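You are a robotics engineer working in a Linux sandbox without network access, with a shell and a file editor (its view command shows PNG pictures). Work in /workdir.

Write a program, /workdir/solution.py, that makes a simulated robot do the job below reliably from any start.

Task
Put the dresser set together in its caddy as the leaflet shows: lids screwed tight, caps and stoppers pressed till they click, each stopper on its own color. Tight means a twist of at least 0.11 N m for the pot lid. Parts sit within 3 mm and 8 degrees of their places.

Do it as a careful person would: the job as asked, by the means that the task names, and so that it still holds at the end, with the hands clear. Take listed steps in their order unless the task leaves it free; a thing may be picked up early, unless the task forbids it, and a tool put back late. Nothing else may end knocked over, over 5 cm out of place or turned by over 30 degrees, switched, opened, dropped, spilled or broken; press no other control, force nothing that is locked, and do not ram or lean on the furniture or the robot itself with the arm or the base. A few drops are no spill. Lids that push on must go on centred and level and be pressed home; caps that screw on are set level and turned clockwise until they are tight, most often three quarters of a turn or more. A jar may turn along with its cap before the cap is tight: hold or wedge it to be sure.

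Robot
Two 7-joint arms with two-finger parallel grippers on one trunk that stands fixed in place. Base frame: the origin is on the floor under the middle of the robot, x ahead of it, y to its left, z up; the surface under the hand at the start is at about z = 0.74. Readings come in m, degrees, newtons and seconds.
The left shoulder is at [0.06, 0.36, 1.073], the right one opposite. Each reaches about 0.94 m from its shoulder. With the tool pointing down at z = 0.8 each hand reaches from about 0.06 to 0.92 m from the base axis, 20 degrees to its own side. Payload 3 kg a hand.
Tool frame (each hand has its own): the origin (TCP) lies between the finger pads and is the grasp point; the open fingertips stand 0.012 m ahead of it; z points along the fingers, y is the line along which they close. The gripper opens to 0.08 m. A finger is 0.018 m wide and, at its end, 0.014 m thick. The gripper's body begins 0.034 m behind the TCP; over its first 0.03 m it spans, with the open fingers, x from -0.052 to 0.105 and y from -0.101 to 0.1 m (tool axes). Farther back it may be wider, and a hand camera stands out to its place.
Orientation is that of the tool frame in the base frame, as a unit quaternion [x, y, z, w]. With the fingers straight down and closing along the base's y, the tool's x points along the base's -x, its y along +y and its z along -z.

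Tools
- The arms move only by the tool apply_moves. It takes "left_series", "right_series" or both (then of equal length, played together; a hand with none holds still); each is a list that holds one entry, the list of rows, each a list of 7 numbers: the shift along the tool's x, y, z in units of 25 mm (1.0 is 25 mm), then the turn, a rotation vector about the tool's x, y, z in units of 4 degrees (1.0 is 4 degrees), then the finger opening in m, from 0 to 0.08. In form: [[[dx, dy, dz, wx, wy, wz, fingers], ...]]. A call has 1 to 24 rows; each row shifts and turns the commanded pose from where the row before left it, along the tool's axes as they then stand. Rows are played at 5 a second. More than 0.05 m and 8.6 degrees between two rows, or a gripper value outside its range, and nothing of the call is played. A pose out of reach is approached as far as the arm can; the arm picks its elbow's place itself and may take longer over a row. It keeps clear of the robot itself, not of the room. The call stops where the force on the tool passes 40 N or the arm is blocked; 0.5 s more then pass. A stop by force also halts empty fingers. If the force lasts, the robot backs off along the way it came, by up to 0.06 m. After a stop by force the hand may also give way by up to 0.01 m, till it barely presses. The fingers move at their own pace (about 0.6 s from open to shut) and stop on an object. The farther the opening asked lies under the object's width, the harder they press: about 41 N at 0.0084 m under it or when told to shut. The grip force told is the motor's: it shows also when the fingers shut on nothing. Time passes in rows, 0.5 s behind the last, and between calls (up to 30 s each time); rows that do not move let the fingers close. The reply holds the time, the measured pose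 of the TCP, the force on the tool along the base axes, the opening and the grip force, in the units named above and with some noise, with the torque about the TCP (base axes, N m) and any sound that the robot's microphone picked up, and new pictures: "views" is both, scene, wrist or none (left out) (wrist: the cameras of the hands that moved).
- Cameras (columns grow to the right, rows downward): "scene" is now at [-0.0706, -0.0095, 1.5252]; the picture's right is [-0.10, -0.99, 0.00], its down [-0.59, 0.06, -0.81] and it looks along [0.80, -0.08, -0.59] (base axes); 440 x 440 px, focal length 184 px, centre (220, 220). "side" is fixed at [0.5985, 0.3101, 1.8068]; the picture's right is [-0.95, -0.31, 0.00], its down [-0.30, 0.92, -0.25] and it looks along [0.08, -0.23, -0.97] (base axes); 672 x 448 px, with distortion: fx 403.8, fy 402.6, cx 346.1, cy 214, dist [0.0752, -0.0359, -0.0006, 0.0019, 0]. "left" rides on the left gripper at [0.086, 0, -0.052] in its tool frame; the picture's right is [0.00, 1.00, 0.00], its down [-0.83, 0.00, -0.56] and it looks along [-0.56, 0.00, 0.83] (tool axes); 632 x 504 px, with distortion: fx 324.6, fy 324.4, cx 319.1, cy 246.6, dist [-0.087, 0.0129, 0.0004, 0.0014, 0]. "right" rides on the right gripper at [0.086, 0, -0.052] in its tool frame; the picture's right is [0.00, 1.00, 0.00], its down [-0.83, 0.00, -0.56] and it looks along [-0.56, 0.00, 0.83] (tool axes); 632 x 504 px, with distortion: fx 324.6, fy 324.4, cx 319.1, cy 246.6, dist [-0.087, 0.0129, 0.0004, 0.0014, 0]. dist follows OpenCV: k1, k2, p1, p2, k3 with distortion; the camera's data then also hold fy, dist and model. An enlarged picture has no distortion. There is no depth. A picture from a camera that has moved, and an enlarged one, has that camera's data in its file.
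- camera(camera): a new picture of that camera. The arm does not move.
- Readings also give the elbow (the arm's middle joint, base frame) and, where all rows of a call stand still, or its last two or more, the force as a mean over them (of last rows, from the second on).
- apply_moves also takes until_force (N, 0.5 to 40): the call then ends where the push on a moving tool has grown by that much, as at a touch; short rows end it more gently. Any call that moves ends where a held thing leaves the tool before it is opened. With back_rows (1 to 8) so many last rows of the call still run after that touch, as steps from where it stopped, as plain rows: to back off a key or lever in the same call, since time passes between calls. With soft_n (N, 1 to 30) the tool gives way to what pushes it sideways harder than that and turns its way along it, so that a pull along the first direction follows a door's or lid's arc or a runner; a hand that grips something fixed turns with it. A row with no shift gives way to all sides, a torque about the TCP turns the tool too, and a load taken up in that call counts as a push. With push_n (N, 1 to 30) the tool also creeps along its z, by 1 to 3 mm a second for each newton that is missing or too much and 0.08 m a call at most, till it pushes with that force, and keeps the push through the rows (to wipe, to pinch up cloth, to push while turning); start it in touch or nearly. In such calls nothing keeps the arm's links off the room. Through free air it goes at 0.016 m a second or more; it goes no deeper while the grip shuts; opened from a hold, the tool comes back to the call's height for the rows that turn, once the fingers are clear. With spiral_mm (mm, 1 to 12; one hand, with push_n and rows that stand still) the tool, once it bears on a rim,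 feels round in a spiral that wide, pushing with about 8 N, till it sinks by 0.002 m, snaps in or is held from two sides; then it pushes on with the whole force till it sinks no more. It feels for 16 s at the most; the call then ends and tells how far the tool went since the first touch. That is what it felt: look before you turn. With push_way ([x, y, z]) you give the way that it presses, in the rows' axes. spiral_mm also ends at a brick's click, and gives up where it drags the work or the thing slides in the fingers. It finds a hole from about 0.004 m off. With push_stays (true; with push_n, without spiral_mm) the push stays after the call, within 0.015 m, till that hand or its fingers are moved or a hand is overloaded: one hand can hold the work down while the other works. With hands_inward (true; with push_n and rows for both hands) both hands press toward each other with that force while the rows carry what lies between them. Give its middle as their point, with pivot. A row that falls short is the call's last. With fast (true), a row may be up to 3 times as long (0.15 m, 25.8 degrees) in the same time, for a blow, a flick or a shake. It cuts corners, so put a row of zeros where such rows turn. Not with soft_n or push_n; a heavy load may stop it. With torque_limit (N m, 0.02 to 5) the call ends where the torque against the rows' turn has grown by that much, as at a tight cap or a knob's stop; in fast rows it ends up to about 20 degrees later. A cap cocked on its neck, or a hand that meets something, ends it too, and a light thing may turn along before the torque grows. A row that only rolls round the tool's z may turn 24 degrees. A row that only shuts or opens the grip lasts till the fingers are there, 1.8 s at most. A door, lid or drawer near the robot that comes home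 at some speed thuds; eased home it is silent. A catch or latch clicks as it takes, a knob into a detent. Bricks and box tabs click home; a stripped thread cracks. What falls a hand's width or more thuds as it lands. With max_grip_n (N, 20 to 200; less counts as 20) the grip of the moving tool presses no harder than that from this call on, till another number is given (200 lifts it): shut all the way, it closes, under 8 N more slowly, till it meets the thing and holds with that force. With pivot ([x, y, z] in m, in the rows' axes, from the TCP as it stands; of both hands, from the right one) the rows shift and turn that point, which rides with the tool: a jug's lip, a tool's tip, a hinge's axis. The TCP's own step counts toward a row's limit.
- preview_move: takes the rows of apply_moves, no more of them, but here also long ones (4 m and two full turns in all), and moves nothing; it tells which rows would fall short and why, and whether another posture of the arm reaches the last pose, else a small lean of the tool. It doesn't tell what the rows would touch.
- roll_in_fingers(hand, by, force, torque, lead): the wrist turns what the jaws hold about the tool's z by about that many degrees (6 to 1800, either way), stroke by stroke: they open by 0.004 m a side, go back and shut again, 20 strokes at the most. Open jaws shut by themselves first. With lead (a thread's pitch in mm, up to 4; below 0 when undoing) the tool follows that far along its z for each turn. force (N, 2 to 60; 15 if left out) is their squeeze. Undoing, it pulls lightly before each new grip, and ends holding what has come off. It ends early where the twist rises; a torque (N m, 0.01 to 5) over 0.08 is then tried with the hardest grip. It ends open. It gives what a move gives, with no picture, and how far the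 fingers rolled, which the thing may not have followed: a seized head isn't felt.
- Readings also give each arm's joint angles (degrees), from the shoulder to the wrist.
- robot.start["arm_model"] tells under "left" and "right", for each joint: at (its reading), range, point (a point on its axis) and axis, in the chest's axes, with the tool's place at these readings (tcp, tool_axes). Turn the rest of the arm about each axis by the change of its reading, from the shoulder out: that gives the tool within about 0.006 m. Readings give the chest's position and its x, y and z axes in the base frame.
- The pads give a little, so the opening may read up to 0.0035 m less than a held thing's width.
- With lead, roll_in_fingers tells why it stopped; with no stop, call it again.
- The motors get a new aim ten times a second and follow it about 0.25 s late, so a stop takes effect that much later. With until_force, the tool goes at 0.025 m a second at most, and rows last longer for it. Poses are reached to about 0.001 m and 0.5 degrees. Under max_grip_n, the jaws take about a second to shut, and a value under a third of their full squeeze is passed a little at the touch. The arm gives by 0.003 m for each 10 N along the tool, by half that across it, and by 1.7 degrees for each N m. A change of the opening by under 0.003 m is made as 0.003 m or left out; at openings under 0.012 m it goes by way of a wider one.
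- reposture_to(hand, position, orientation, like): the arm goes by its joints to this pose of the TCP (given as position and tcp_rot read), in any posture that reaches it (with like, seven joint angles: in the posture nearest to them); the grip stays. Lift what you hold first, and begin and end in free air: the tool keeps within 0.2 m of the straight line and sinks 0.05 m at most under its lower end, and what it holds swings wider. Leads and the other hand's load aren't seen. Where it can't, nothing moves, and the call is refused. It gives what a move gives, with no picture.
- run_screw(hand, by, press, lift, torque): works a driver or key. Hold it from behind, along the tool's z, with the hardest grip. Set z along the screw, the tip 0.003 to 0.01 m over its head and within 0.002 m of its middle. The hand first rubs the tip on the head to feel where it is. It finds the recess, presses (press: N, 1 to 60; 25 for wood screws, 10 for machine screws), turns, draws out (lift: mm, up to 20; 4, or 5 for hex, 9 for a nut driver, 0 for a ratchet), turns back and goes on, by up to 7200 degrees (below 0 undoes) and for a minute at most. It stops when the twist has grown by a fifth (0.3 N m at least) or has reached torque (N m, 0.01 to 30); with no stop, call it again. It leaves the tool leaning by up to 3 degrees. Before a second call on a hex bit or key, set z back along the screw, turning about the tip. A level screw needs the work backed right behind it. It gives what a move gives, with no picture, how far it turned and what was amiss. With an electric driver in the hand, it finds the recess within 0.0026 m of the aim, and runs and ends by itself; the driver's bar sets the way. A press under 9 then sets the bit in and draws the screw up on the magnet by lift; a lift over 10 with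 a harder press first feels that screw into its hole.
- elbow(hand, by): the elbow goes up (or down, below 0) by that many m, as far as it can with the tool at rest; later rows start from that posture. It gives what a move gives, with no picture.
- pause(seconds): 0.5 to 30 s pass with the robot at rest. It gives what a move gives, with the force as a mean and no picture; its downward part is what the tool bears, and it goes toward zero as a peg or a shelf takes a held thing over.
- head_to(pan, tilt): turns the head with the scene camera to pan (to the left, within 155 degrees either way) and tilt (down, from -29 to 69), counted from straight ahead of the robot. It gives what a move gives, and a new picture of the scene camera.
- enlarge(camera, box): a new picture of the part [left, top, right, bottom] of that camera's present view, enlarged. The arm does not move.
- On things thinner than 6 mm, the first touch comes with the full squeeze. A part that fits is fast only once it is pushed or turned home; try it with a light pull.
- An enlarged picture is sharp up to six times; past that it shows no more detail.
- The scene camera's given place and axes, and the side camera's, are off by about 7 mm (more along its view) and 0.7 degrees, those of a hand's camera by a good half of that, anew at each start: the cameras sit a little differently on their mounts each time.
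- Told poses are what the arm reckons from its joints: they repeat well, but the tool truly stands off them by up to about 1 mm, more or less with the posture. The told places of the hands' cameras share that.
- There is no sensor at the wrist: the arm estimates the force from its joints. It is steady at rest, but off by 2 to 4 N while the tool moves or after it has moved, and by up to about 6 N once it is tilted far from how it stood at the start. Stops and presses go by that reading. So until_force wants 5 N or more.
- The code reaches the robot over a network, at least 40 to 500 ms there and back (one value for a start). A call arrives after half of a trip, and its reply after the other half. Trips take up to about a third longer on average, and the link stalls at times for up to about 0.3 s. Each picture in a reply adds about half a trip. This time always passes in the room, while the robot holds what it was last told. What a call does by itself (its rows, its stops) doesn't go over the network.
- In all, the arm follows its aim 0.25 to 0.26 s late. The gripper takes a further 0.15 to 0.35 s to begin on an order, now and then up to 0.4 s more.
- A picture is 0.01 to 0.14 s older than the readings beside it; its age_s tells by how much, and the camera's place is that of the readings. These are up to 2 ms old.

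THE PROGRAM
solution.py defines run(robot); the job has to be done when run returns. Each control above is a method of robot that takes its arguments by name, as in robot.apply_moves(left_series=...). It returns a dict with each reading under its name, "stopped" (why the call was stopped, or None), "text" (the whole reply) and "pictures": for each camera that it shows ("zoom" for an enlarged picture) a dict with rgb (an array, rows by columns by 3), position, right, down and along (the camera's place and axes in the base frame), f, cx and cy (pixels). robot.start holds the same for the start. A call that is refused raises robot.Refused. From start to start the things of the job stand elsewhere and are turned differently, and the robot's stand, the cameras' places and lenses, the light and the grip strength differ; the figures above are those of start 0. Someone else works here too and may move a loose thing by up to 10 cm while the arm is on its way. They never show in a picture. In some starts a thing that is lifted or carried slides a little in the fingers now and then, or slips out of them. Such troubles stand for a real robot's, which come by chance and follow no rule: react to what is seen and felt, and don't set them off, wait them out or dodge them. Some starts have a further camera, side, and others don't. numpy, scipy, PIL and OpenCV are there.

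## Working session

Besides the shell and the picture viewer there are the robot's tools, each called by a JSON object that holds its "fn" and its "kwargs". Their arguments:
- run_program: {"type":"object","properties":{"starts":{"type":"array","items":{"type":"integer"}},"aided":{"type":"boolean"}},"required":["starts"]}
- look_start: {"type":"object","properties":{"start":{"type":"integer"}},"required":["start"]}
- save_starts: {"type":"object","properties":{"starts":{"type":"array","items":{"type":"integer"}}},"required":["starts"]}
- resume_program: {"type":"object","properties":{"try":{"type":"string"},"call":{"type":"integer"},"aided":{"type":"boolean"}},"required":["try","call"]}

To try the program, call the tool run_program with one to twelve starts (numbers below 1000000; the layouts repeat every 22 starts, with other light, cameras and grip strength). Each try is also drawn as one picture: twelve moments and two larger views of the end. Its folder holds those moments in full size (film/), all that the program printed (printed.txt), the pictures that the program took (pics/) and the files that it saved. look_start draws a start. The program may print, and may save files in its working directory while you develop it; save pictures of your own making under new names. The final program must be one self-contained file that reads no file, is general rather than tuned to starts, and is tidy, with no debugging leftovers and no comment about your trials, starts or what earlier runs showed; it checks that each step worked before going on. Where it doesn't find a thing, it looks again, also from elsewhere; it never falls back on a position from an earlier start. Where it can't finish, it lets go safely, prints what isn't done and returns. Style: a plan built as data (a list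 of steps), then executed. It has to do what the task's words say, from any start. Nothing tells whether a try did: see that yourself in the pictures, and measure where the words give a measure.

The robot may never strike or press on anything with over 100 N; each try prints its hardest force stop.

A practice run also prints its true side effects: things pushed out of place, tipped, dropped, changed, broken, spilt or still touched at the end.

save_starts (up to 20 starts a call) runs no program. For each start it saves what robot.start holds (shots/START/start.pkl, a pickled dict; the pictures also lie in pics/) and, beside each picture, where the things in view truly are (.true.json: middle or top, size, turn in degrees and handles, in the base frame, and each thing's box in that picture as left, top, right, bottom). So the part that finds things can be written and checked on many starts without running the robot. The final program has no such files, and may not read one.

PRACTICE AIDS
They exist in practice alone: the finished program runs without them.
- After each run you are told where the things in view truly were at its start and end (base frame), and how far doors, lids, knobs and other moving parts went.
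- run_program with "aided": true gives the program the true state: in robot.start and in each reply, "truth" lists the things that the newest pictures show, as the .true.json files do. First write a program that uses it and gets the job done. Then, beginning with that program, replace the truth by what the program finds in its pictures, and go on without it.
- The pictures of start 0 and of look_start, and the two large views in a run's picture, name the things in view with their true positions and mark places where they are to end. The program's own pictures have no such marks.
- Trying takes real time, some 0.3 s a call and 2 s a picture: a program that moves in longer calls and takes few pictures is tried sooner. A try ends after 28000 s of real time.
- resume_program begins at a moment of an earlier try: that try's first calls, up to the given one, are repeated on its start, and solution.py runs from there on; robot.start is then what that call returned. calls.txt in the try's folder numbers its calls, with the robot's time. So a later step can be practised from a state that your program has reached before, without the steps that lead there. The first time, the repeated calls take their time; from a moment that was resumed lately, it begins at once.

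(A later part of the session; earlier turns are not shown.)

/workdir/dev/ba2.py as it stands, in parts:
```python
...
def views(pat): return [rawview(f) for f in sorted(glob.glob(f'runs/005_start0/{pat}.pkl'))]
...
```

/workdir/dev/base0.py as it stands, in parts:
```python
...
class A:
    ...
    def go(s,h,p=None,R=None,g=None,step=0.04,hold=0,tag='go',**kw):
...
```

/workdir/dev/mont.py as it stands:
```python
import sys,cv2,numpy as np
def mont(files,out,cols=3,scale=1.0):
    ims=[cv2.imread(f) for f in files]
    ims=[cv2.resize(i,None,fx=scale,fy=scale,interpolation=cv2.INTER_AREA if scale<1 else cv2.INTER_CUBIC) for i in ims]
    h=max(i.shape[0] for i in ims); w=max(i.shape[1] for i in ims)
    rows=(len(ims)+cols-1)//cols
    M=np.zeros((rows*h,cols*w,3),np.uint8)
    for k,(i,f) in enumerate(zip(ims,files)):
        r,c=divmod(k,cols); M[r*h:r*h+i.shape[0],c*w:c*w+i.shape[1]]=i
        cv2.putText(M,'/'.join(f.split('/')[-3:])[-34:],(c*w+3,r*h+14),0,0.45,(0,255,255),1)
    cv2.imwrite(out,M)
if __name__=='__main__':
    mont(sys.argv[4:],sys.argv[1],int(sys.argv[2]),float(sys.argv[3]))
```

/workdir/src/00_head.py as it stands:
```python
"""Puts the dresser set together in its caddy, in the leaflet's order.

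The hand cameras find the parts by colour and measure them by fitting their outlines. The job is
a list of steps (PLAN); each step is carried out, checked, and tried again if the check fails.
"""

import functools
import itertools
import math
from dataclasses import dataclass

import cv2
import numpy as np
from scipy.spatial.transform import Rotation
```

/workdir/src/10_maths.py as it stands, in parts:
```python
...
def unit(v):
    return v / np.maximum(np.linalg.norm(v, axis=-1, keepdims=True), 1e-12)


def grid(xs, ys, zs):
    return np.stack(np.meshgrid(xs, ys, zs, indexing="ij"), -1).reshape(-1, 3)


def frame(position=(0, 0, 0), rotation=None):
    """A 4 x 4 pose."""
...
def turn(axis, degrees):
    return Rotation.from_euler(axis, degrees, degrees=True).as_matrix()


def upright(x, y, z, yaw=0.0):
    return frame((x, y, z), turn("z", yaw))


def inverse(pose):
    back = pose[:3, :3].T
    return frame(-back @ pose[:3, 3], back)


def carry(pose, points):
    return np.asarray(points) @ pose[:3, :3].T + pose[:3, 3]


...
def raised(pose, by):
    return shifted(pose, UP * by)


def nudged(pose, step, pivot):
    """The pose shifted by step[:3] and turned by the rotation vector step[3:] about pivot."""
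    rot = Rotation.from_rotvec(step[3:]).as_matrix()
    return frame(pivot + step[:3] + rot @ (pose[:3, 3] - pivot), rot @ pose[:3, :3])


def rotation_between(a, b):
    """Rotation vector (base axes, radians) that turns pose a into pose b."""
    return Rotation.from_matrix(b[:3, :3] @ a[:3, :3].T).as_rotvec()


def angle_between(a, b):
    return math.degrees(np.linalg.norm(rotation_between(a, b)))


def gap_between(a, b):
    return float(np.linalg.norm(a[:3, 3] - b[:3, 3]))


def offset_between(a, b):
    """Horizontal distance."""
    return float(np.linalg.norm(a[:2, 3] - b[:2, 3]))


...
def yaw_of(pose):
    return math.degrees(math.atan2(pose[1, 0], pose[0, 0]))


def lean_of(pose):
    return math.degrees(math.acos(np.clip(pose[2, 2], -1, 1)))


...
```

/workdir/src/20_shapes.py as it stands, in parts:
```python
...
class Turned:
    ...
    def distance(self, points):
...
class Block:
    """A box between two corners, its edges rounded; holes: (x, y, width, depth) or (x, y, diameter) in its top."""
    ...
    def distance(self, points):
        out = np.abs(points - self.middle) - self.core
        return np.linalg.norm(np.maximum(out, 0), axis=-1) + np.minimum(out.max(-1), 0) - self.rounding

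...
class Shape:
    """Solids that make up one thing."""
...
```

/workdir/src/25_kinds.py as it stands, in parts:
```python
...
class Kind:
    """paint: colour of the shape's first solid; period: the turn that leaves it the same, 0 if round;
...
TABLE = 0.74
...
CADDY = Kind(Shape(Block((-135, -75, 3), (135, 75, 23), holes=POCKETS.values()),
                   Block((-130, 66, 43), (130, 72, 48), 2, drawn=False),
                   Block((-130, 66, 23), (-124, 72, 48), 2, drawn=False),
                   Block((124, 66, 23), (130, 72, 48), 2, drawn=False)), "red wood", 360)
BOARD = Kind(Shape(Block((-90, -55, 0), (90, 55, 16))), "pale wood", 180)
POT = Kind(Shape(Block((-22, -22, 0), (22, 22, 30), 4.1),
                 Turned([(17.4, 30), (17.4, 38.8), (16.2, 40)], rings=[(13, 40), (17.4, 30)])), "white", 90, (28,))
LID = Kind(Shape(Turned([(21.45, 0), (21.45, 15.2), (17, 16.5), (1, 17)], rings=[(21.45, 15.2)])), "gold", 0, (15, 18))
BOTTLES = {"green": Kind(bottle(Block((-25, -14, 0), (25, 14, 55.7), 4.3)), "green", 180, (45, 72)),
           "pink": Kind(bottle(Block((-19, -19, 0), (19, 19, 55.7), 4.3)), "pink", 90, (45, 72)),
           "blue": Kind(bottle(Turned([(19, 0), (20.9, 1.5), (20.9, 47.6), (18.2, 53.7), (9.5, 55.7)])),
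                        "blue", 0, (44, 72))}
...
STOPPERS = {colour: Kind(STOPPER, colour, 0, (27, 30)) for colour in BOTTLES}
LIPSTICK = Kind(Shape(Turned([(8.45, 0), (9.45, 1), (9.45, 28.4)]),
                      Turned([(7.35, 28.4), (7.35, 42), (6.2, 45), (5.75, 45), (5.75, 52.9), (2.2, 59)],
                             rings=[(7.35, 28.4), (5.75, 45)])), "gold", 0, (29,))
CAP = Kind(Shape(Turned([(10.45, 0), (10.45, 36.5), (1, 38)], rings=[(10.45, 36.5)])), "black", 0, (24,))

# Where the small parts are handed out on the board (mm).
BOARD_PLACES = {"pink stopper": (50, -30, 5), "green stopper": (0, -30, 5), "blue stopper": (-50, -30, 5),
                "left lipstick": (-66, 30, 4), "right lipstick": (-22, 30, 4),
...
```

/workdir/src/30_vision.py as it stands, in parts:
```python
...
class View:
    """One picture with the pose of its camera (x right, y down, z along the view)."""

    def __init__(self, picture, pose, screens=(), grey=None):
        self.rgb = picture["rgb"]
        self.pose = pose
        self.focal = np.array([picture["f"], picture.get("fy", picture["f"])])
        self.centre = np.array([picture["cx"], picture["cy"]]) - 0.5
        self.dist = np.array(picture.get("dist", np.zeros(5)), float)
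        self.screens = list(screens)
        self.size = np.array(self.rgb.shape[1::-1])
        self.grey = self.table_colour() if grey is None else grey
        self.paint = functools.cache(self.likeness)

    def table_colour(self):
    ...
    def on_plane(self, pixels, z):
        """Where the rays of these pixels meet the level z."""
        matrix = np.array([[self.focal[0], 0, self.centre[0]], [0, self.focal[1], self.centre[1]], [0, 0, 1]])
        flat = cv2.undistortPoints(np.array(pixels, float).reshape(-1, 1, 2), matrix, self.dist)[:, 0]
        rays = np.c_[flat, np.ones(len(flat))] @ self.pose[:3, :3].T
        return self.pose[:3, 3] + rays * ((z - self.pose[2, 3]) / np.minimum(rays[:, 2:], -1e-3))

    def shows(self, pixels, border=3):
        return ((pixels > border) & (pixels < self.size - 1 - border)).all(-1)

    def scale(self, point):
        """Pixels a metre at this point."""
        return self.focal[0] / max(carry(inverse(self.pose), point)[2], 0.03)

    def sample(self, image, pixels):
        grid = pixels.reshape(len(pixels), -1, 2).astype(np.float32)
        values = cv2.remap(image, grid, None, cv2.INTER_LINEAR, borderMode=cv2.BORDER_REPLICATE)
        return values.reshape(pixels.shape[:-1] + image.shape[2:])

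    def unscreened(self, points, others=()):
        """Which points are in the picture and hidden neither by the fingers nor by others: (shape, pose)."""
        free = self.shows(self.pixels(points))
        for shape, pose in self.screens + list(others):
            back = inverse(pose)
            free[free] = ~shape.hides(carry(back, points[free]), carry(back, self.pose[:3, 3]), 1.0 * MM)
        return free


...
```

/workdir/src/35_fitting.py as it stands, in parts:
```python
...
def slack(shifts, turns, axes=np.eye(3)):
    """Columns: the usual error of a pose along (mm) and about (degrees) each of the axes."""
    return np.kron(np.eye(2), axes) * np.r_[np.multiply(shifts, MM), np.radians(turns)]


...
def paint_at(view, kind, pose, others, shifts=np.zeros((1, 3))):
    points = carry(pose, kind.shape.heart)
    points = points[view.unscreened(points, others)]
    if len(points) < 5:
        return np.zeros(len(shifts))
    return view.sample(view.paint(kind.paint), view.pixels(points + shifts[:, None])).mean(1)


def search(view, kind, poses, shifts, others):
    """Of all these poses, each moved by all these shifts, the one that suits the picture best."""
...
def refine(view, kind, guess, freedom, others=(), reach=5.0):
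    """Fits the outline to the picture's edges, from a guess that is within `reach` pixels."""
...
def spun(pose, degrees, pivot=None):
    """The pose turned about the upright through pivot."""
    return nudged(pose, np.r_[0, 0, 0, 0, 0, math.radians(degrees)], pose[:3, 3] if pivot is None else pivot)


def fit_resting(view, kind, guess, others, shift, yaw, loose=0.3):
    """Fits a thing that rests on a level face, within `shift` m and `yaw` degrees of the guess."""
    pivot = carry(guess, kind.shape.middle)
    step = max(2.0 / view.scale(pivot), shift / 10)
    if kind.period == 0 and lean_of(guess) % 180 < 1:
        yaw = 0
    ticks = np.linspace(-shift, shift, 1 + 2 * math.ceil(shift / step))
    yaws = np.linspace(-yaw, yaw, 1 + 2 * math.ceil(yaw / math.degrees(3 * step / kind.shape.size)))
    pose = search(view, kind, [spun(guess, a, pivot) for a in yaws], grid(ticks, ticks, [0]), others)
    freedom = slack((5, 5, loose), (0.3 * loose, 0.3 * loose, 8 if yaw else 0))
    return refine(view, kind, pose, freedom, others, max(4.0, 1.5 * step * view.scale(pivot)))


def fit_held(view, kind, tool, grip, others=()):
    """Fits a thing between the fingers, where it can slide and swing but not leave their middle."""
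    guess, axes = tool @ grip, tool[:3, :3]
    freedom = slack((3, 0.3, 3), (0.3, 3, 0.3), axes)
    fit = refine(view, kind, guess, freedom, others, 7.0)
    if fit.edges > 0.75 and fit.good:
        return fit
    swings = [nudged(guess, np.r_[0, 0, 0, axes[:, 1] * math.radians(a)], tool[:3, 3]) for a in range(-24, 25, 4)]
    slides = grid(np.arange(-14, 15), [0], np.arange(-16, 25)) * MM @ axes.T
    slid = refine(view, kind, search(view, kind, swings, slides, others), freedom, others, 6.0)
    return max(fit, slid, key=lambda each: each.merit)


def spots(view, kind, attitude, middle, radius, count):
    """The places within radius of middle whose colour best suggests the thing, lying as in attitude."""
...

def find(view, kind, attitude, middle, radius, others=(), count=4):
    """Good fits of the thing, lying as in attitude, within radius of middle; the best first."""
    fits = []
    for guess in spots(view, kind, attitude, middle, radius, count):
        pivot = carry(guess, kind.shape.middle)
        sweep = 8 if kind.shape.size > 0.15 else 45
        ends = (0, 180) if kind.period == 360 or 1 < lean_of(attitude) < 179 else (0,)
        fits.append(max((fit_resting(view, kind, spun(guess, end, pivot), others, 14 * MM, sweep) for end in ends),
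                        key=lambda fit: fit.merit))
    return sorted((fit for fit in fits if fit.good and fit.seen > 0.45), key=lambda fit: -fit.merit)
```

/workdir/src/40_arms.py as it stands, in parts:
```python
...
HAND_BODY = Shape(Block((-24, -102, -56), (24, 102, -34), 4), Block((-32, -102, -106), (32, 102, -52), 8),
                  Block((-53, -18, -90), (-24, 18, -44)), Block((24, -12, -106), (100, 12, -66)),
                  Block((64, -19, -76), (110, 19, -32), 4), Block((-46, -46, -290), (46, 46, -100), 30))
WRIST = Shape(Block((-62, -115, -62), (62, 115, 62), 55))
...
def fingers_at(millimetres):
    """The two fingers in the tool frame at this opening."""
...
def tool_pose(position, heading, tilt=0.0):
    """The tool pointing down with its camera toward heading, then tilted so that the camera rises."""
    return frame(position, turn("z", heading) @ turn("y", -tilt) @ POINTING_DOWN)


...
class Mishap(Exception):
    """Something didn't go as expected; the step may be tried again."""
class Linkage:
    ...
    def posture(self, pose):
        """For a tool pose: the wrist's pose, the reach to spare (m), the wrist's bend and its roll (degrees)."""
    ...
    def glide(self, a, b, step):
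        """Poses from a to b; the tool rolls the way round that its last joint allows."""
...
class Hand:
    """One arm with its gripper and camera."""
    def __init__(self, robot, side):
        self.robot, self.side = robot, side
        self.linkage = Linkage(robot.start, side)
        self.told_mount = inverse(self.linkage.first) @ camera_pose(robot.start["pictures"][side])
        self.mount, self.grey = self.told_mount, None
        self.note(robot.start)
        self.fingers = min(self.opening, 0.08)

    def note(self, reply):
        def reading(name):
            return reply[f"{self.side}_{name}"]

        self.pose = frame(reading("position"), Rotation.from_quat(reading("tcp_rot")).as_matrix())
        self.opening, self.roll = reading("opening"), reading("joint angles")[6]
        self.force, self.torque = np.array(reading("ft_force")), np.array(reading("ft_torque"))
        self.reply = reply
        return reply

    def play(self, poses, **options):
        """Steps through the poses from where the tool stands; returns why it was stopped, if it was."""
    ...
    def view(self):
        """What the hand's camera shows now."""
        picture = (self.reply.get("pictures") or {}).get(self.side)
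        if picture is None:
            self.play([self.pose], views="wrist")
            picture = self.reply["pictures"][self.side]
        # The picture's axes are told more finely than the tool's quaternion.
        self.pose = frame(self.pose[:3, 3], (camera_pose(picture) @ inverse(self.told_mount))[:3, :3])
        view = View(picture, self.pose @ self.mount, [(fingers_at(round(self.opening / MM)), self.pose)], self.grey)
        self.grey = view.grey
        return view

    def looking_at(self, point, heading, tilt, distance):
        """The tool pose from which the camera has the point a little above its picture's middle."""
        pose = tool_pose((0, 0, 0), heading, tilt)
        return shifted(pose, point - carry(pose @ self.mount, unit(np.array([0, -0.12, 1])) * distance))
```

```bash
cd /workdir && python - <<'E'
s=open('src/00_head.py').read()
s=s.replace("from scipy.spatial.transform","from scipy.optimize import least_squares\nfrom scipy.spatial.transform")
open('src/00_head.py','w').write(s)
s=open('src/25_kinds.py').read()
s=s.replace('''
# Where the small''','''LEAFLET = Kind(Shape(Block((-210, 0, 0), (210, 6, 304))), "white", 360)
LEAFLET_LEAN = turn("x", -29)

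# Where the small''')
open('src/25_kinds.py','w').write(s)

s=open('src/35_fitting.py').read()
a=s.index('def fit_resting'); b=s.index('def fit_held')
s=s[:a]+'''def fit_resting(view, kind, guess, others, shift, yaw, lift=0.0):
    """Fits a thing that rests on a level face, within `shift` m and `yaw` degrees of the guess;
    `lift` is how uncertain (mm) that face's height is."""
    pivot = carry(guess, kind.shape.middle)
    step = max(2.0 / view.scale(pivot), shift / 10)
    if kind.period == 0 and abs(guess[2, 2]) > 0.999:
        yaw = 0
    ticks = np.linspace(-shift, shift, 1 + 2 * math.ceil(shift / step))
    yaws = np.linspace(-yaw, yaw, 1 + 2 * math.ceil(yaw / math.degrees(3 * step / kind.shape.size)))
    pose = search(view, kind, [spun(guess, a, pivot) for a in yaws], grid(ticks, ticks, [0]), others)
    freedom = slack((5, 5, lift), (0, 0, 8 if yaw else 0))
    return refine(view, kind, pose, freedom, others, max(4.0, 1.5 * step * view.scale(pivot)))


'''+s[b:]
a=s.index('def find(')
s=s[:a]+'''def find(view, kind, attitude, middle, radius, others=(), count=4, lift=0.0):
    """Good fits of the thing, lying as in attitude, within radius of middle; the best first."""
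    fits = []
    for guess in spots(view, kind, attitude, middle, radius, count):
        pivot = carry(guess, kind.shape.middle)
        if kind.shape.size > 0.15:
            sweep, turns = 8, range(0, kind.period, 180)
        else:
            sweep, turns = 45, range(0, kind.period or 90, 90) if abs(attitude[2, 2]) > 0.999 else (0, 90, 180, 270)
        tries = [fit_resting(view, kind, spun(guess, a, pivot), others, 14 * MM, sweep, lift) for a in turns]
        fits.append(max(tries, key=lambda fit: fit.merit))
    return sorted((fit for fit in fits if fit.good and fit.seen > 0.45), key=lambda fit: -fit.merit)


def find_leaflet(views, caddy):
    """The leaflet's front sheet somewhere behind the caddy: white within its borders and not round them."""
    inside = np.vstack([grid((-195, 195), [0], range(15, 300, 40)), grid(range(-195, 200, 30), [0], (10, 30))]) * MM
    around = np.vstack([grid((-230, 230), [0], range(15, 300, 40)), grid(range(-195, 200, 30), [0], (-12, -30))]) * MM
    shifts = caddy[:3, 3] + grid(np.arange(0.06, 0.36, 0.008), np.arange(-0.3, 0.3, 0.012), [0])
    whites = [cv2.GaussianBlur(view.paint("white"), (0, 0), 2.5) for view in views]
    best, top = None, 0.15
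    for yaw in range(-130, -49, 3):
        rotation, score = turn("z", yaw) @ LEAFLET_LEAN, 0
        for (view, white), (points, sign) in itertools.product(zip(views, whites), ((inside, 1), (around, -1))):
            pixels = view.pixels(points @ rotation.T + shifts[:, None])
            score += sign * (view.sample(white, pixels) * view.shows(pixels)).mean(1) / len(views)
        if score.max() > top:
            best, top = frame(shifts[score.argmax()], rotation), score.max()
    return best


BARE_CELL = 0.004
BARE_POINTS = grid(np.arange(0.4, 1.0, BARE_CELL), np.arange(-0.6, 0.6, BARE_CELL), [TABLE]).reshape(-1, 300, 3)


def bare_cells(view):
    """Which of BARE_POINTS show an even, table-coloured face."""
    pixels = view.pixels(BARE_POINTS)
    hues = cv2.GaussianBlur(view.sample(view.hues, pixels), (0, 0), 1.0)
    slope = np.hypot(*np.gradient(hues[..., 0]))
    return view.shows(pixels) & (slope < 0.014) & (np.abs(hues) < (0.4, 0.07, 0.07)).all(-1)
'''
open('src/35_fitting.py','w').write(s)

s=open('src/40_arms.py').read()
s=s.replace('''        self.mount, self.grey = self.told_mount, None
''','''        self.mount, self.bias, self.grey = self.told_mount, np.zeros(3), None
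''')
s=s.replace('frame(reading("position"), Rotation','frame(reading("position") + self.bias, Rotation')
s=s.replace('''        view = View(picture, self.pose @ self.mount, [(fingers_at(round(self.opening / MM)), self.pose)], self.grey)
''','''        view = View(picture, self.pose, self.mount, fingers_at(round(self.opening / MM)), self.grey)
''')
s+='''
    def calibrate(self, views, poses):
        """Finds the camera's true seat on the hand, and the arm's error in height, from fits of the caddy
        in several views. Returns the caddy's pose and the error (pixels) that is left."""
        marks = grid((-135, 0, 135), (-75, 0, 75), [23]) * MM
        seen = [carry(inverse(view.pose) @ pose, marks) for view, pose in zip(views, poses)]
        guess = upright(*np.mean([pose[:2, 3] for pose in poses], 0), TABLE, yaw_of(poses[0]))
        spread = np.r_[np.diag(slack((5, 5, 5), (0.5, 0.5, 0.5))), np.diag(slack((20, 20, 2), (0, 0, 3)))]

        def unpack(x):
            step = x * spread
            return nudged(self.told_mount, step[:6], self.told_mount[:3, 3]), nudged(guess, step[6:], guess[:3, 3])

        def errors(x):
            mount, caddy = unpack(x)
            due = [carry(inverse(view.tool @ mount) @ caddy, marks) for view in views]
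            return np.r_[(unit(np.array(due)) - unit(np.array(seen))).ravel() * views[0].focal[0], 0.5 * x]

        answer = least_squares(errors, np.zeros(12))
        self.mount, caddy = unpack(answer.x)
        rise = TABLE - caddy[2, 3]
        self.bias, self.pose = self.bias + rise * UP, raised(self.pose, rise)
        return raised(caddy, rise), np.sqrt(np.mean(answer.fun[:-12] ** 2))
'''
open('src/40_arms.py','w').write(s)

s=open('src/30_vision.py').read()
s=s.replace('''    """One picture with the pose of its camera (x right, y down, z along the view)."""

    def __init__(self, picture, pose, screens=(), grey=None):
        self.rgb = picture["rgb"]
        self.pose = pose
''','''    """One picture of a hand's camera (its axes: x right, y down, z along the view)."""

    def __init__(self, picture, tool, mount, fingers, grey=None):
        self.rgb = picture["rgb"]
        self.tool, self.pose, self.fingers = tool, tool @ mount, fingers
''')
s=s.replace("        self.screens = list(screens)\n","")
s=s.replace("in self.screens + list(others):","in [(self.fingers, self.tool), *others]:")
open('src/30_vision.py','w').write(s)
E
cat > src/50_bench.py <<'E'
# ------------------------------------------------------- what is known to be where


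class Thing:
    """A thing whose pose is kept relative to what carries it: another thing, a hand or (None) the table."""

    def __init__(self, name, kind):
        self.name, self.kind, self.shape = name, kind, kind.shape
        self.base = self.local = None

    @property
    def pose(self):
        return self.local if self.base is None else self.base.pose @ self.local

    def put(self, pose, base):
        self.base, self.local = base, pose if base is None else inverse(base.pose) @ pose


class Room:
    """The things as points, to tell how near a hand comes to them."""

    FAR = 0.02

    def __init__(self, things):
        clouds = [carry(thing.pose, thing.shape.skin) for thing in things]
        self.points = np.vstack([np.zeros((0, 3))] + clouds)
        self.owners = np.repeat(np.arange(len(clouds)), [len(cloud) for cloud in clouds])
        self.count = len(clouds)

    def gaps(self, bodies):
        """The least distance of the bodies (shape, pose) from each thing, and lastly from the table."""
        gaps = np.full(self.count + 1, self.FAR)
        for shape, pose in bodies:
            local = carry(inverse(pose), self.points)
            near = ((local > shape.low - self.FAR) & (local < shape.high + self.FAR)).all(1)
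            local, owners = local[near], self.owners[near]
            for solid in shape.solids:
                near = ((local > solid.low - self.FAR) & (local < solid.high + self.FAR)).all(1)
                if near.any():
                    np.minimum.at(gaps, owners[near], solid.distance(local[near]))
            gaps[-1] = min(gaps[-1], (shape.skin @ pose[2, :3]).min() + pose[2, 3] - TABLE)
        return gaps

    def hand_gaps(self, hand, tool, opening, load=None):
        bodies = [(fingers_at(round(opening / MM)), tool), (HAND_BODY, tool), (WRIST, hand.linkage.posture(tool)[0])]
        return self.gaps(bodies + ([(load.shape, tool @ load.local)] if load else []))

    def trouble(self, hand, tool, opening):
        """How awkward and cramped a tool pose is; infinite if it can't be taken."""
        strain = hand.linkage.strain(tool)
        if strain == np.inf:
            return strain
        gaps = self.hand_gaps(hand, tool, opening) / MM
        return np.inf if gaps.min() < 1 else strain + np.sum(np.maximum(8 - gaps, 0) ** 2) / 8


class Bench:
    """The things on the table, and the two hands that look for them and move among them."""

    def __init__(self, robot):
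        self.hands = [Hand(robot, "left"), Hand(robot, "right")]
        kinds = {"caddy": CADDY, "board": BOARD, "leaflet": LEAFLET}
        for side in ("left", "right"):
            kinds.update({f"{side} pot": POT, f"{side} lid": LID, f"{side} lipstick": LIPSTICK, f"{side} cap": CAP})
        for colour in BOTTLES:
            kinds.update({f"{colour} bottle": BOTTLES[colour], f"{colour} stopper": STOPPERS[colour]})
        self.things = {name: Thing(name, kind) for name, kind in kinds.items()}
        self.caddy, self.board = self.things["caddy"], self.things["board"]
        self.bare = np.zeros(BARE_POINTS.shape[:2], bool)

    def known(self, *but):
        return [thing for thing in self.things.values() if thing.local is not None and thing not in but]

    def screens(self, *but):
        """What may hide a thing from a camera."""
        return [(thing.shape, thing.pose) for thing in self.known(*but, self.things["leaflet"])]

    def load(self, hand):
        return next((thing for thing in self.things.values() if thing.base is hand), None)

    def room(self, *but):
        return Room([thing for thing in self.known(*but) if thing.base not in self.hands])

    # Moving

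    def way(self, hand, goal):
        """Poses that lead up, across as low as is safely possible, and down to the goal."""
        room, load, best, widest = self.room(), self.load(hand), None, 2 * MM
        low = max(hand.pose[2, 3], goal[2, 3])
        for rise in (0, 0.012, 0.025, 0.04, 0.06, 0.08, 0.11, 0.14, 0.18):
            ends = [raised(pose, max(0, min(low, 0.98) + rise - pose[2, 3])) for pose in (hand.pose, goal)]
            gap = np.inf
            for pose in [ends[0]] + hand.linkage.glide(*ends, 0.02):
                gap = min(gap, room.hand_gaps(hand, pose, hand.fingers, load).min())
                if gap < widest:
                    break
            else:
                best, widest = ends, gap
            if widest > 12 * MM:
                break
        if best is None:
            raise Mishap("no free way for the hand")
        stops = [hand.pose, *best, goal]
        legs = [(a, b) for a, b in zip(stops, stops[1:]) if not np.allclose(a, b, atol=1e-5)]
        return [pose for a, b in legs for pose in hand.linkage.glide(a, b, 0.03 if load else 0.045)]

    def travel(self, hand, goal, opening=None, look=True):
        """Takes the hand to the goal through free air, the other one being out of its way."""
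        for other in self.hands:
            if other is not hand and offset_between(other.pose, other.rest) > 0.03:
                self.go(other, other.rest, "none")
        poses = self.way(hand, goal)
        self.go(hand, goal, "wrist" if look else "none")

    def viewpoints(self, hand, point, distance):
        """Tool poses from which the camera sees the point, the handiest first."""
        room, options = self.room(), []
        for heading, tilt in itertools.product(range(0, 360, 30), (0, 15, -15)):
            pose = hand.looking_at(point, heading, tilt, distance)
            cost = room.trouble(hand, pose, 0.08) + abs(tilt) / 15 + angle_between(pose, hand.pose) / 60
            if cost < np.inf:
                options.append((cost, pose))
        return [pose for _, pose in sorted(options, key=lambda option: option[0])]
E
echo
```

```text
(no output)
```

```bash
cd /workdir && python - <<'E'
s=open('src/50_bench.py').read()
a=s.index('    def travel(self')
s=s[:a]+'''    def go(self, hand, goal, views="none"):
        for _ in range(2):
            stopped = hand.play(self.way(hand, goal) + [goal], views=views)
            self.check_load(hand)
            if stopped:
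                raise Mishap(f"the {hand.side} hand was stopped: {stopped}")
            if gap_between(hand.pose, goal) < 4 * MM and angle_between(hand.pose, goal) < 2:
                return
        raise Mishap(f"the {hand.side} hand didn't get to its place")

    def park(self, hand):
        rest = tool_pose(hand.linkage.shoulder * [1, 1.4, 1] + [0.34, 0, -0.07], 180)
        if offset_between(hand.pose, rest) > 0.03:
            self.go(hand, rest)

    def look_from(self, hand, goal, opening=None):
        """Takes the hand to the goal, the other one being out of its way, and returns its camera's view."""
        for other in self.hands:
            if other is not hand:
                self.park(other)
        hand.fingers = hand.fingers if opening is None else opening
        self.go(hand, goal, "wrist")
        return hand.view()

    def check_load(self, hand):
        load = self.load(hand)
        if load and (hand.opening < 6 * MM or "left the tool" in (hand.reply["stopped"] or "")):
            self.lose(load)
            raise Mishap(f"the {load.name} slipped out of the fingers")

    def lose(self, thing):
        thing.last_seen, thing.base, thing.local = carry(thing.pose, thing.shape.middle), None, None

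    # Looking

    def viewpoints(self, hand, point, distance, tilts=(0, 15, -15)):
        """Tool poses from which the camera sees the point, the handiest first."""
        room, options = self.room(), []
        for heading, tilt in itertools.product(range(0, 360, 30), tilts):
            pose = hand.looking_at(point, heading, tilt, distance)
            cost = room.trouble(hand, pose, 0.08) + abs(tilt) / 15 + angle_between(pose, hand.pose) / 60
            if cost < np.inf:
                options.append((cost, pose))
        return [pose for _, pose in sorted(options, key=lambda option: option[0])]

    def overviews(self):
        """Views from high up over the table, more and more of it."""
        left, right = self.hands
        for hand, x, y, heading, tilt in ((right, 0.76, -0.2, 180, 12), (left, 0.76, 0.2, 180, 12),
                                          (right, 0.85, -0.35, 150, 0), (left, 0.85, 0.35, 210, 0),
                                          (right, 0.68, -0.05, 230, 10), (left, 0.68, 0.05, 130, 10),
                                          (right, 0.65, -0.45, 180, 15), (left, 0.65, 0.45, 180, 15)):
            yield hand, self.look_from(hand, hand.looking_at(np.array([x, y, TABLE]), heading, tilt, 0.44), 0.08)

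    def calibrate(self, hand):
        """Looks at the caddy from round about, to learn how the camera sits on the hand."""
        views, poses = [], []
        for turned, tilt in ((0, -15), (60, 10), (130, 10), (-50, 20), (-95, -10), (170, 10), (30, 0), (-25, 0)):
            heading = 180 + turned * hand.linkage.sense
            goal = hand.looking_at(carry(self.caddy.pose, CADDY.shape.middle), heading, tilt, 0.27)
            if len(views) == 5 or self.room().trouble(hand, goal, 0.08) > 4:
                continue
            view = self.look_from(hand, goal, 0.08)
            fit = fit_resting(view, CADDY, self.caddy.pose, self.screens(self.caddy), 22 * MM, 3, lift=6)
            fit = refine(view, CADDY, fit.pose, slack((5, 5, 5), (0.6, 0.6, 0.6)), self.screens(self.caddy), 3.0)
            if fit.good:
                views, poses = views + [view], poses + [fit.pose]
        if len(views) >= 4:
            pose, error = hand.calibrate(views, poses)
            if error < 1.0:
                self.caddy.put(pose, None)
                return True
        return False

    def find_caddy(self):
        for _, view in self.overviews():
            fits = find(view, CADDY, upright(0, 0, TABLE), view.on_plane([view.centre], TABLE)[0], 0.4, lift=6)
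            if fits:
                self.caddy.put(upright(*fits[0].pose[:2, 3], TABLE, yaw_of(fits[0].pose)), None)
                return view
        raise Mishap("the caddy is nowhere to be seen")

    def take_stock(self, view):
        """Enters the things on the table that this view shows and that aren't known yet."""
        middle = view.on_plane([view.centre], TABLE)[0]
        for kind in (BOARD, *BOTTLES.values(), POT, LID):
            missing = [thing for thing in self.things.values() if thing.kind is kind and thing.local is None]
            for fit in find(view, kind, upright(0, 0, TABLE), middle, 0.4, self.screens()) if missing else ():
                if missing and fit.edges > 0.6 and self.is_free(kind.shape, fit.pose):
                    missing.pop(0).put(fit.pose, None)
        if self.board.local is not None and self.things["left cap"].local is None:
            self.stock_board(view)

    def is_free(self, shape, pose, *but):
        """Whether a thing could be at this pose without being inside another or behind the leaflet."""
        leaflet = self.things["leaflet"]
        if leaflet.local is not None:
            across, behind, _ = carry(inverse(leaflet.pose), carry(pose, shape.middle))
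            if behind > 0 and abs(across) < 0.3:
                return False
        return self.room(*but).gaps([(shape, pose)])[:-1].min(initial=1) > -2 * MM

    def stock_board(self, view):
        """Turns the board the way round in which the small parts' colours fit their places."""
        def colours(board):
            return sum(paint_at(view, self.things[name].kind, board @ frame(np.multiply(place, MM)), ())[0]
                       for name, place in BOARD_PLACES.items())

        self.board.put(max(self.board.pose, spun(self.board.pose, 180), key=colours), None)
        for name, place in BOARD_PLACES.items():
            self.things[name].put(self.board.pose @ frame(np.multiply(place, MM)), self.board)

    def survey(self):
        """Calibrates both cameras and finds every thing."""
        for hand in reversed(self.hands):
            for attempt in range(3):
                if attempt or self.caddy.local is None:
                    self.find_caddy()
                    self.place_leaflet()
                if self.calibrate(hand):
                    break
            else:
                raise Mishap(f"the {hand.side} camera couldn't be calibrated")
        for count, (_, view) in enumerate(self.overviews()):
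            self.take_stock(view)
            self.bare |= bare_cells(view)
            if count and len(self.known()) == len(self.things):
                break

    def place_leaflet(self):
        hand = self.hands[1]
        for heading in (180, 205, 155):
            view = self.look_from(hand, hand.looking_at(self.caddy.pose[:3, 3] + [0.12, 0, 0], heading, -12, 0.46))
            pose = find_leaflet([view], self.caddy.pose)
            if pose is not None:
                return self.things["leaflet"].put(pose, None)
'''
s=s.replace('''        self.base = self.local = None
''','''        self.base = self.local = self.last_seen = None
''')
open('src/50_bench.py','w').write(s)
E
cat > dev/hooks.py <<'E'

# ======================= development hooks =======================
import pickle as _pk, time as _time
np.set_printoptions(suppress=True,precision=2,linewidth=200)
_N={'view':0,'call':0}
def _desc(p): return f"({p[0,3]*1e3:.1f},{p[1,3]*1e3:.1f},{p[2,3]*1e3:.1f}|{yaw_of(p):.1f},{lean_of(p):.1f})"
_view=Hand.view
def _v(self):
    v=_view(self); _N['view']+=1; v.n=_N['view']
    pic=dict(self.reply['pictures'][self.side]); cv2.imwrite(f"v{v.n:03d}.png",pic.pop('rgb')[:,:,::-1])
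    b=_N.get('bench')
    state={n:(t.pose, getattr(t.base,'name',None) or getattr(t.base,'side',None)) for n,t in b.things.items() if t.local is not None} if b else None
    _pk.dump(dict(pic=pic,tool=v.tool,mount=self.mount,opening=self.opening,grey=v.grey,side=self.side,truth=self.reply.get('truth'),state=state),open(f"v{v.n:03d}.pkl",'wb'))
    print(f"    view {v.n} {self.side} call {_N['call']} t={self.reply['time']} tool {_desc(self.pose)}")
    return v
Hand.view=_v
_note=Hand.note
def _n(self,reply):
    r=_note(self,reply); _N['call']+= 'arm_model' not in reply
    ex=[l for l in reply['text'].split('\n') if l and not l.startswith(('time','left_','right_','chest','head pan','stops so far','pictures','It is shown')) and 'joints allow' not in l] if 'arm_model' not in reply else []
    if ex or _N.get('verbose'): print(f"    [{_N['call']}] t={reply['time']} {self.side} {_desc(self.pose)} F{self.force} T{self.torque*10}e-1 g{self.opening*1e3:.1f}/{reply[self.side+'_grasp_force']} j7 {self.roll}",[e[:260] for e in ex])
    return r
Hand.note=_n
_binit=Bench.__init__
def _bi(self,robot):
    _binit(self,robot); _N['bench']=self
Bench.__init__=_bi
_cal=Hand.calibrate
def _c(self,views,poses):
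    r=_cal(self,views,poses); d=inverse(self.told_mount)@self.mount
    print('  calibrated',self.side,len(views),'views; mount',(self.mount-self.told_mount)[:3,3]*1e3,np.degrees(rotation_between(self.told_mount,self.mount)),'bias',self.bias[2]*1e3,'err',round(r[1],2),'caddy',_desc(r[0]))
    return r
Hand.calibrate=_c
_mi=Mishap.__init__
def _m(self,*a):
    print('  MISHAP',f"[{_N['call']}]",*a); _mi(self,*a)
Mishap.__init__=_m
def _dump(b):
    for n,t in b.things.items(): print('   ',n,_desc(t.pose) if t.local is not None else None)
E
cat > dev/build.py <<'E'
import glob,sys
parts=[open(f).read().strip('\n') for f in sorted(glob.glob('/workdir/src/*.py'))]
text='\n\n\n'.join(parts)+'\n'
for f in sys.argv[1:]: text+='\n'+open(f).read()
open('/workdir/solution.py','w').write(text); compile(text,'s','exec'); print(len(text.split('\n')),'lines')
E
cat > dev/x_survey.py <<'E'
def run(robot):
    b=Bench(robot); t0=_time.time()
    try: b.survey()
    except Mishap: pass
    _dump(b); np.save('bare.npy',b.bare); print('wall',_time.time()-t0)
E
python dev/build.py dev/hooks.py dev/x_survey.py
```

```text
1094 lines
```

{"fn": "run_program", "kwargs": {"starts": [1,6], "aided": true}}

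```text
start 1: the program ran to its end; ended at 31 s after 13 calls; force stops 0; side effects: none; picture: runs/007_start1/film.png
truly, at the start (base frame, m): dresser caddy middle [0.814, -0.038, 0.764], turned -91.0 degrees; scent bottle middle [0.766, 0.32, 0.775], turned -106.0 degrees; scent bottle middle [0.763, 0.417, 0.775], turned -83.0 degrees; scent bottle middle [0.796, 0.209, 0.775], turned -127.0 degrees; cream pot middle [0.609, 0.2, 0.76], turned -123.0 degrees; open lipstick middle [0.738, -0.272, 0.773], turned -109.0 degrees; cream pot middle [0.58, 0.28, 0.76], turned -97.0 degrees; open lipstick middle [0.724, -0.314, 0.773], turned -109.0 degrees; bottle stopper middle [0.644, -0.363, 0.765], turned -109.0 degrees; bottle stopper middle [0.676, -0.268, 0.765], turned -109.0 degrees; bottle stopper middle [0.66, -0.316, 0.765], turned -109.0 degrees; pot lid middle [0.818, -0.235, 0.748], turned -103.0 degrees; lipstick cap middle [0.71, -0.356, 0.763], turned -109.0 degrees; pot lid middle [0.833, -0.311, 0.748], turned -107.0 degrees; lipstick cap middle [0.696, -0.397, 0.763], turned -109.0 degrees
truly, at the end (base frame, m): dresser caddy middle [0.814, -0.038, 0.764], turned -91.0 degrees; scent bottle middle [0.766, 0.32, 0.775], turned -106.0 degrees; scent bottle middle [0.763, 0.417, 0.775], turned -83.0 degrees; scent bottle middle [0.796, 0.209, 0.775], turned -127.0 degrees; cream pot middle [0.609, 0.2, 0.76], turned -123.0 degrees; open lipstick middle [0.738, -0.272, 0.773], turned -109.0 degrees; cream pot middle [0.58, 0.28, 0.76], turned -97.0 degrees; open lipstick middle [0.724, -0.314, 0.773], turned -109.0 degrees; bottle stopper middle [0.644, -0.363, 0.765], turned -109.0 degrees; bottle stopper middle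 [0.676, -0.268, 0.765], turned -109.0 degrees; bottle stopper middle [0.66, -0.316, 0.765], turned -109.0 degrees; pot lid middle [0.818, -0.235, 0.748], turned -103.0 degrees; lipstick cap middle [0.71, -0.356, 0.763], turned -109.0 degrees; pot lid middle [0.833, -0.311, 0.748], turned -107.0 degrees; lipstick cap middle [0.696, -0.397, 0.763], turned -109.0 degrees; dresser set leaflet middle [1.064, -0.085, 0.873], turned -83.0 degrees
    view 1 right call 2 t=6.5 tool (717.8,-200.1,1094.5|-180.0,167.9)
    view 2 right call 3 t=8.7 tool (739.5,-38.2,1064.2|179.9,167.8)
    view 3 right call 4 t=10.6 tool (731.0,-39.3,937.2|179.9,165.2)
    view 4 right call 5 t=12.9 tool (783.4,-56.3,954.1|-149.7,179.6)
    view 5 right call 6 t=15.3 tool (716.9,-199.1,1097.2|179.7,168.1)
    view 6 right call 7 t=17.5 tool (739.8,-37.4,1061.6|179.9,168.2)
    view 7 right call 8 t=19.5 tool (731.4,-36.7,937.9|179.9,165.0)
    view 8 right call 9 t=21.8 tool (783.0,-56.5,953.3|-149.9,179.9)
    view 9 right call 10 t=24.3 tool (718.0,-200.3,1096.6|-179.7,168.0)
    view 10 right call 11 t=26.4 tool (739.8,-37.8,1062.1|179.8,168.0)
    view 11 right call 12 t=28.3 tool (731.5,-38.5,937.3|-179.8,165.1)
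    view 12 right call 13 t=30.6 tool (783.8,-56.1,953.7|-150.3,179.8)
  MISHAP [13] the right camera couldn't be calibrated
    caddy (816.6,-37.7,740.0|-90.9,0.0)
    board None
    leaflet (972.6,-85.7,740.0|-85.0,29.0)
    left pot None
    left lid None
    left lipstick None
    left cap None
    right pot None
    right lid None
    right lipstick None
    right cap None
    green bottle None
    green stopper None
    pink bottle None
    pink stopper None
    blue bottle None
    blue stopper None
wall 27.5120632648468

start 6: the program ran to its end; ended at 104 s after 32 calls; force stops 0; side effects: none; picture: runs/007_start6/film.png
truly, at the start (base frame, m): dresser caddy middle [0.737, -0.034, 0.764], turned -65.0 degrees; scent bottle middle [0.755, 0.232, 0.775], turned -111.0 degrees; scent bottle middle [0.758, 0.297, 0.775], turned -94.0 degrees; scent bottle middle [0.837, 0.189, 0.775], turned -127.0 degrees; cream pot middle [0.583, 0.182, 0.76], turned -104.0 degrees; open lipstick middle [0.642, -0.267, 0.773], turned -66.0 degrees; cream pot middle [0.666, 0.375, 0.76], turned -76.0 degrees; open lipstick middle [0.659, -0.307, 0.773], turned -66.0 degrees; bottle stopper middle [0.633, -0.397, 0.765], turned -66.0 degrees; bottle stopper middle [0.593, -0.306, 0.765], turned -66.0 degrees; bottle stopper middle [0.613, -0.351, 0.765], turned -66.0 degrees; pot lid middle [0.869, -0.259, 0.748], turned -113.0 degrees; lipstick cap middle [0.677, -0.348, 0.763], turned -66.0 degrees; pot lid middle [0.812, -0.352, 0.748], turned -101.0 degrees; lipstick cap middle [0.695, -0.388, 0.763], turned -66.0 degrees; stopper board middle [0.641, -0.339, 0.748], turned -66.0 degrees
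truly, at the end (base frame, m): dresser caddy middle [0.737, -0.034, 0.764], turned -65.0 degrees; scent bottle middle [0.755, 0.232, 0.775], turned -111.0 degrees; scent bottle middle [0.758, 0.297, 0.775], turned -94.0 degrees; scent bottle middle [0.837, 0.189, 0.775], turned -127.0 degrees; cream pot middle [0.583, 0.182, 0.76], turned -104.0 degrees; open lipstick middle [0.642, -0.267, 0.773], turned -66.0 degrees; cream pot middle [0.666, 0.375, 0.76], turned -76.0 degrees; open lipstick middle [0.659, -0.307, 0.773], turned -66.0 degrees; bottle stopper middle [0.633, -0.397, 0.765], turned -66.0 degrees; bottle stopper middle [0.593, -0.306, 0.765], turned -66.0 degrees; bottle stopper middle [0.613, -0.351, 0.765], turned -66.0 degrees; pot lid middle [0.869, -0.259, 0.748], turned -113.0 degrees; lipstick cap middle [0.677, -0.348, 0.763], turned -66.0 degrees; pot lid middle [0.812, -0.352, 0.748], turned -101.0 degrees; lipstick cap middle [0.695, -0.388, 0.763], turned -66.0 degrees; stopper board middle [0.641, -0.339, 0.748], turned -66.0 degrees
    view 1 right call 2 t=4.7 tool (716.7,-199.7,1096.4|180.0,167.9)
    view 2 right call 3 t=6.9 tool (664.2,-32.7,1062.4|-180.0,168.0)
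    view 3 right call 4 t=8.7 tool (656.1,-32.4,937.9|179.9,165.1)
    view 4 right call 5 t=11.7 tool (738.6,-36.0,957.4|-120.0,170.1)
    view 5 right call 6 t=14.8 tool (744.3,-35.5,958.5|-49.9,169.9)
    view 6 right call 8 t=21.2 tool (759.2,-54.4,955.0|130.1,160.0)
    view 7 right call 10 t=28.6 tool (745.9,-33.2,957.5|-10.1,170.0)
  calibrated right 5 views; mount [-0.44 -0.56  4.63] [ 0.33  0.29 -0.13] bias -0.36983897356779316 err 0.07 caddy (737.6,-34.2,740.0|-64.9,0.0)
    view 8 left call 12 t=38.1 tool (653.4,-35.6,936.3|-179.9,165.1)
    view 9 left call 13 t=42.7 tool (739.3,-30.2,956.5|49.8,169.8)
    view 10 left call 14 t=45.0 tool (741.5,-33.6,956.8|10.0,169.8)
    view 11 left call 15 t=49.8 tool (705.3,-16.3,953.3|149.9,179.8)
    view 12 left call 16 t=52.4 tool (704.5,-50.3,952.9|-154.9,179.7)
  calibrated left 5 views; mount [-1.88 -1.18 -3.05] [ 0.21 -0.35  0.  ] bias -0.5598800798800596 err 0.13 caddy (737.0,-34.4,740.0|-65.1,0.0)
    view 13 right call 18 t=59.7 tool (719.5,-196.1,1099.2|-179.9,167.8)
    view 14 left call 20 t=67.3 tool (715.0,203.1,1090.1|-179.6,167.9)
    view 15 right call 22 t=73.8 tool (753.0,-291.6,1085.0|149.8,179.8)
    view 16 left call 24 t=80.2 tool (746.8,293.7,1075.1|-149.8,179.8)
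    view 17 right call 26 t=86.8 tool (642.9,-87.4,1097.2|-129.7,169.6)
    view 18 left call 28 t=93.6 tool (643.8,96.3,1087.3|130.1,169.7)
    view 19 right call 30 t=99.3 tool (629.5,-448.3,1102.4|-180.0,164.9)
    view 20 left call 32 t=104.0 tool (622.8,452.4,1092.5|-179.9,164.6)
    caddy (737.0,-34.4,740.0|-65.1,0.0)
    board (640.8,-339.4,740.0|-66.5,0.0)
    leaflet (945.1,-20.3,740.0|-91.0,29.0)
    left pot (666.0,373.6,740.0|13.3,0.0)
    left lid (869.2,-259.4,740.0|0.0,0.0)
    left lipstick (642.0,-266.9,744.0|-66.5,0.0)
    left cap (677.0,-347.7,744.0|-66.5,0.0)
    right pot None
    right lid (812.1,-351.7,740.0|0.0,0.0)
    right lipstick (659.5,-307.3,744.0|-66.5,0.0)
    right cap (694.6,-388.0,744.0|-66.5,0.0)
    green bottle (838.1,189.3,740.0|53.9,0.0)
    green stopper (613.2,-351.4,745.0|-66.5,0.0)
    pink bottle (755.0,231.6,740.0|-21.4,0.0)
    pink stopper (633.1,-397.2,745.0|-66.5,0.0)
    blue bottle (758.7,295.8,740.0|0.0,0.0)
    blue stopper (593.3,-305.5,745.0|-66.5,0.0)
wall 80.31050276756287
```

```bash
cd /workdir && python - <<'E'
import numpy as np,cv2
b=np.load('runs/007_start6/bare.npy'); cv2.imwrite('view/bare.png',cv2.resize(b[::-1,::-1].astype(np.uint8)*255,None,fx=2,fy=2,interpolation=0))
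E
python dev/mont.py view/a.png 3 0.8 runs/007_start6/v0{02,13,14,18,20}.png view/bare.png
```

```text
(no output)
```

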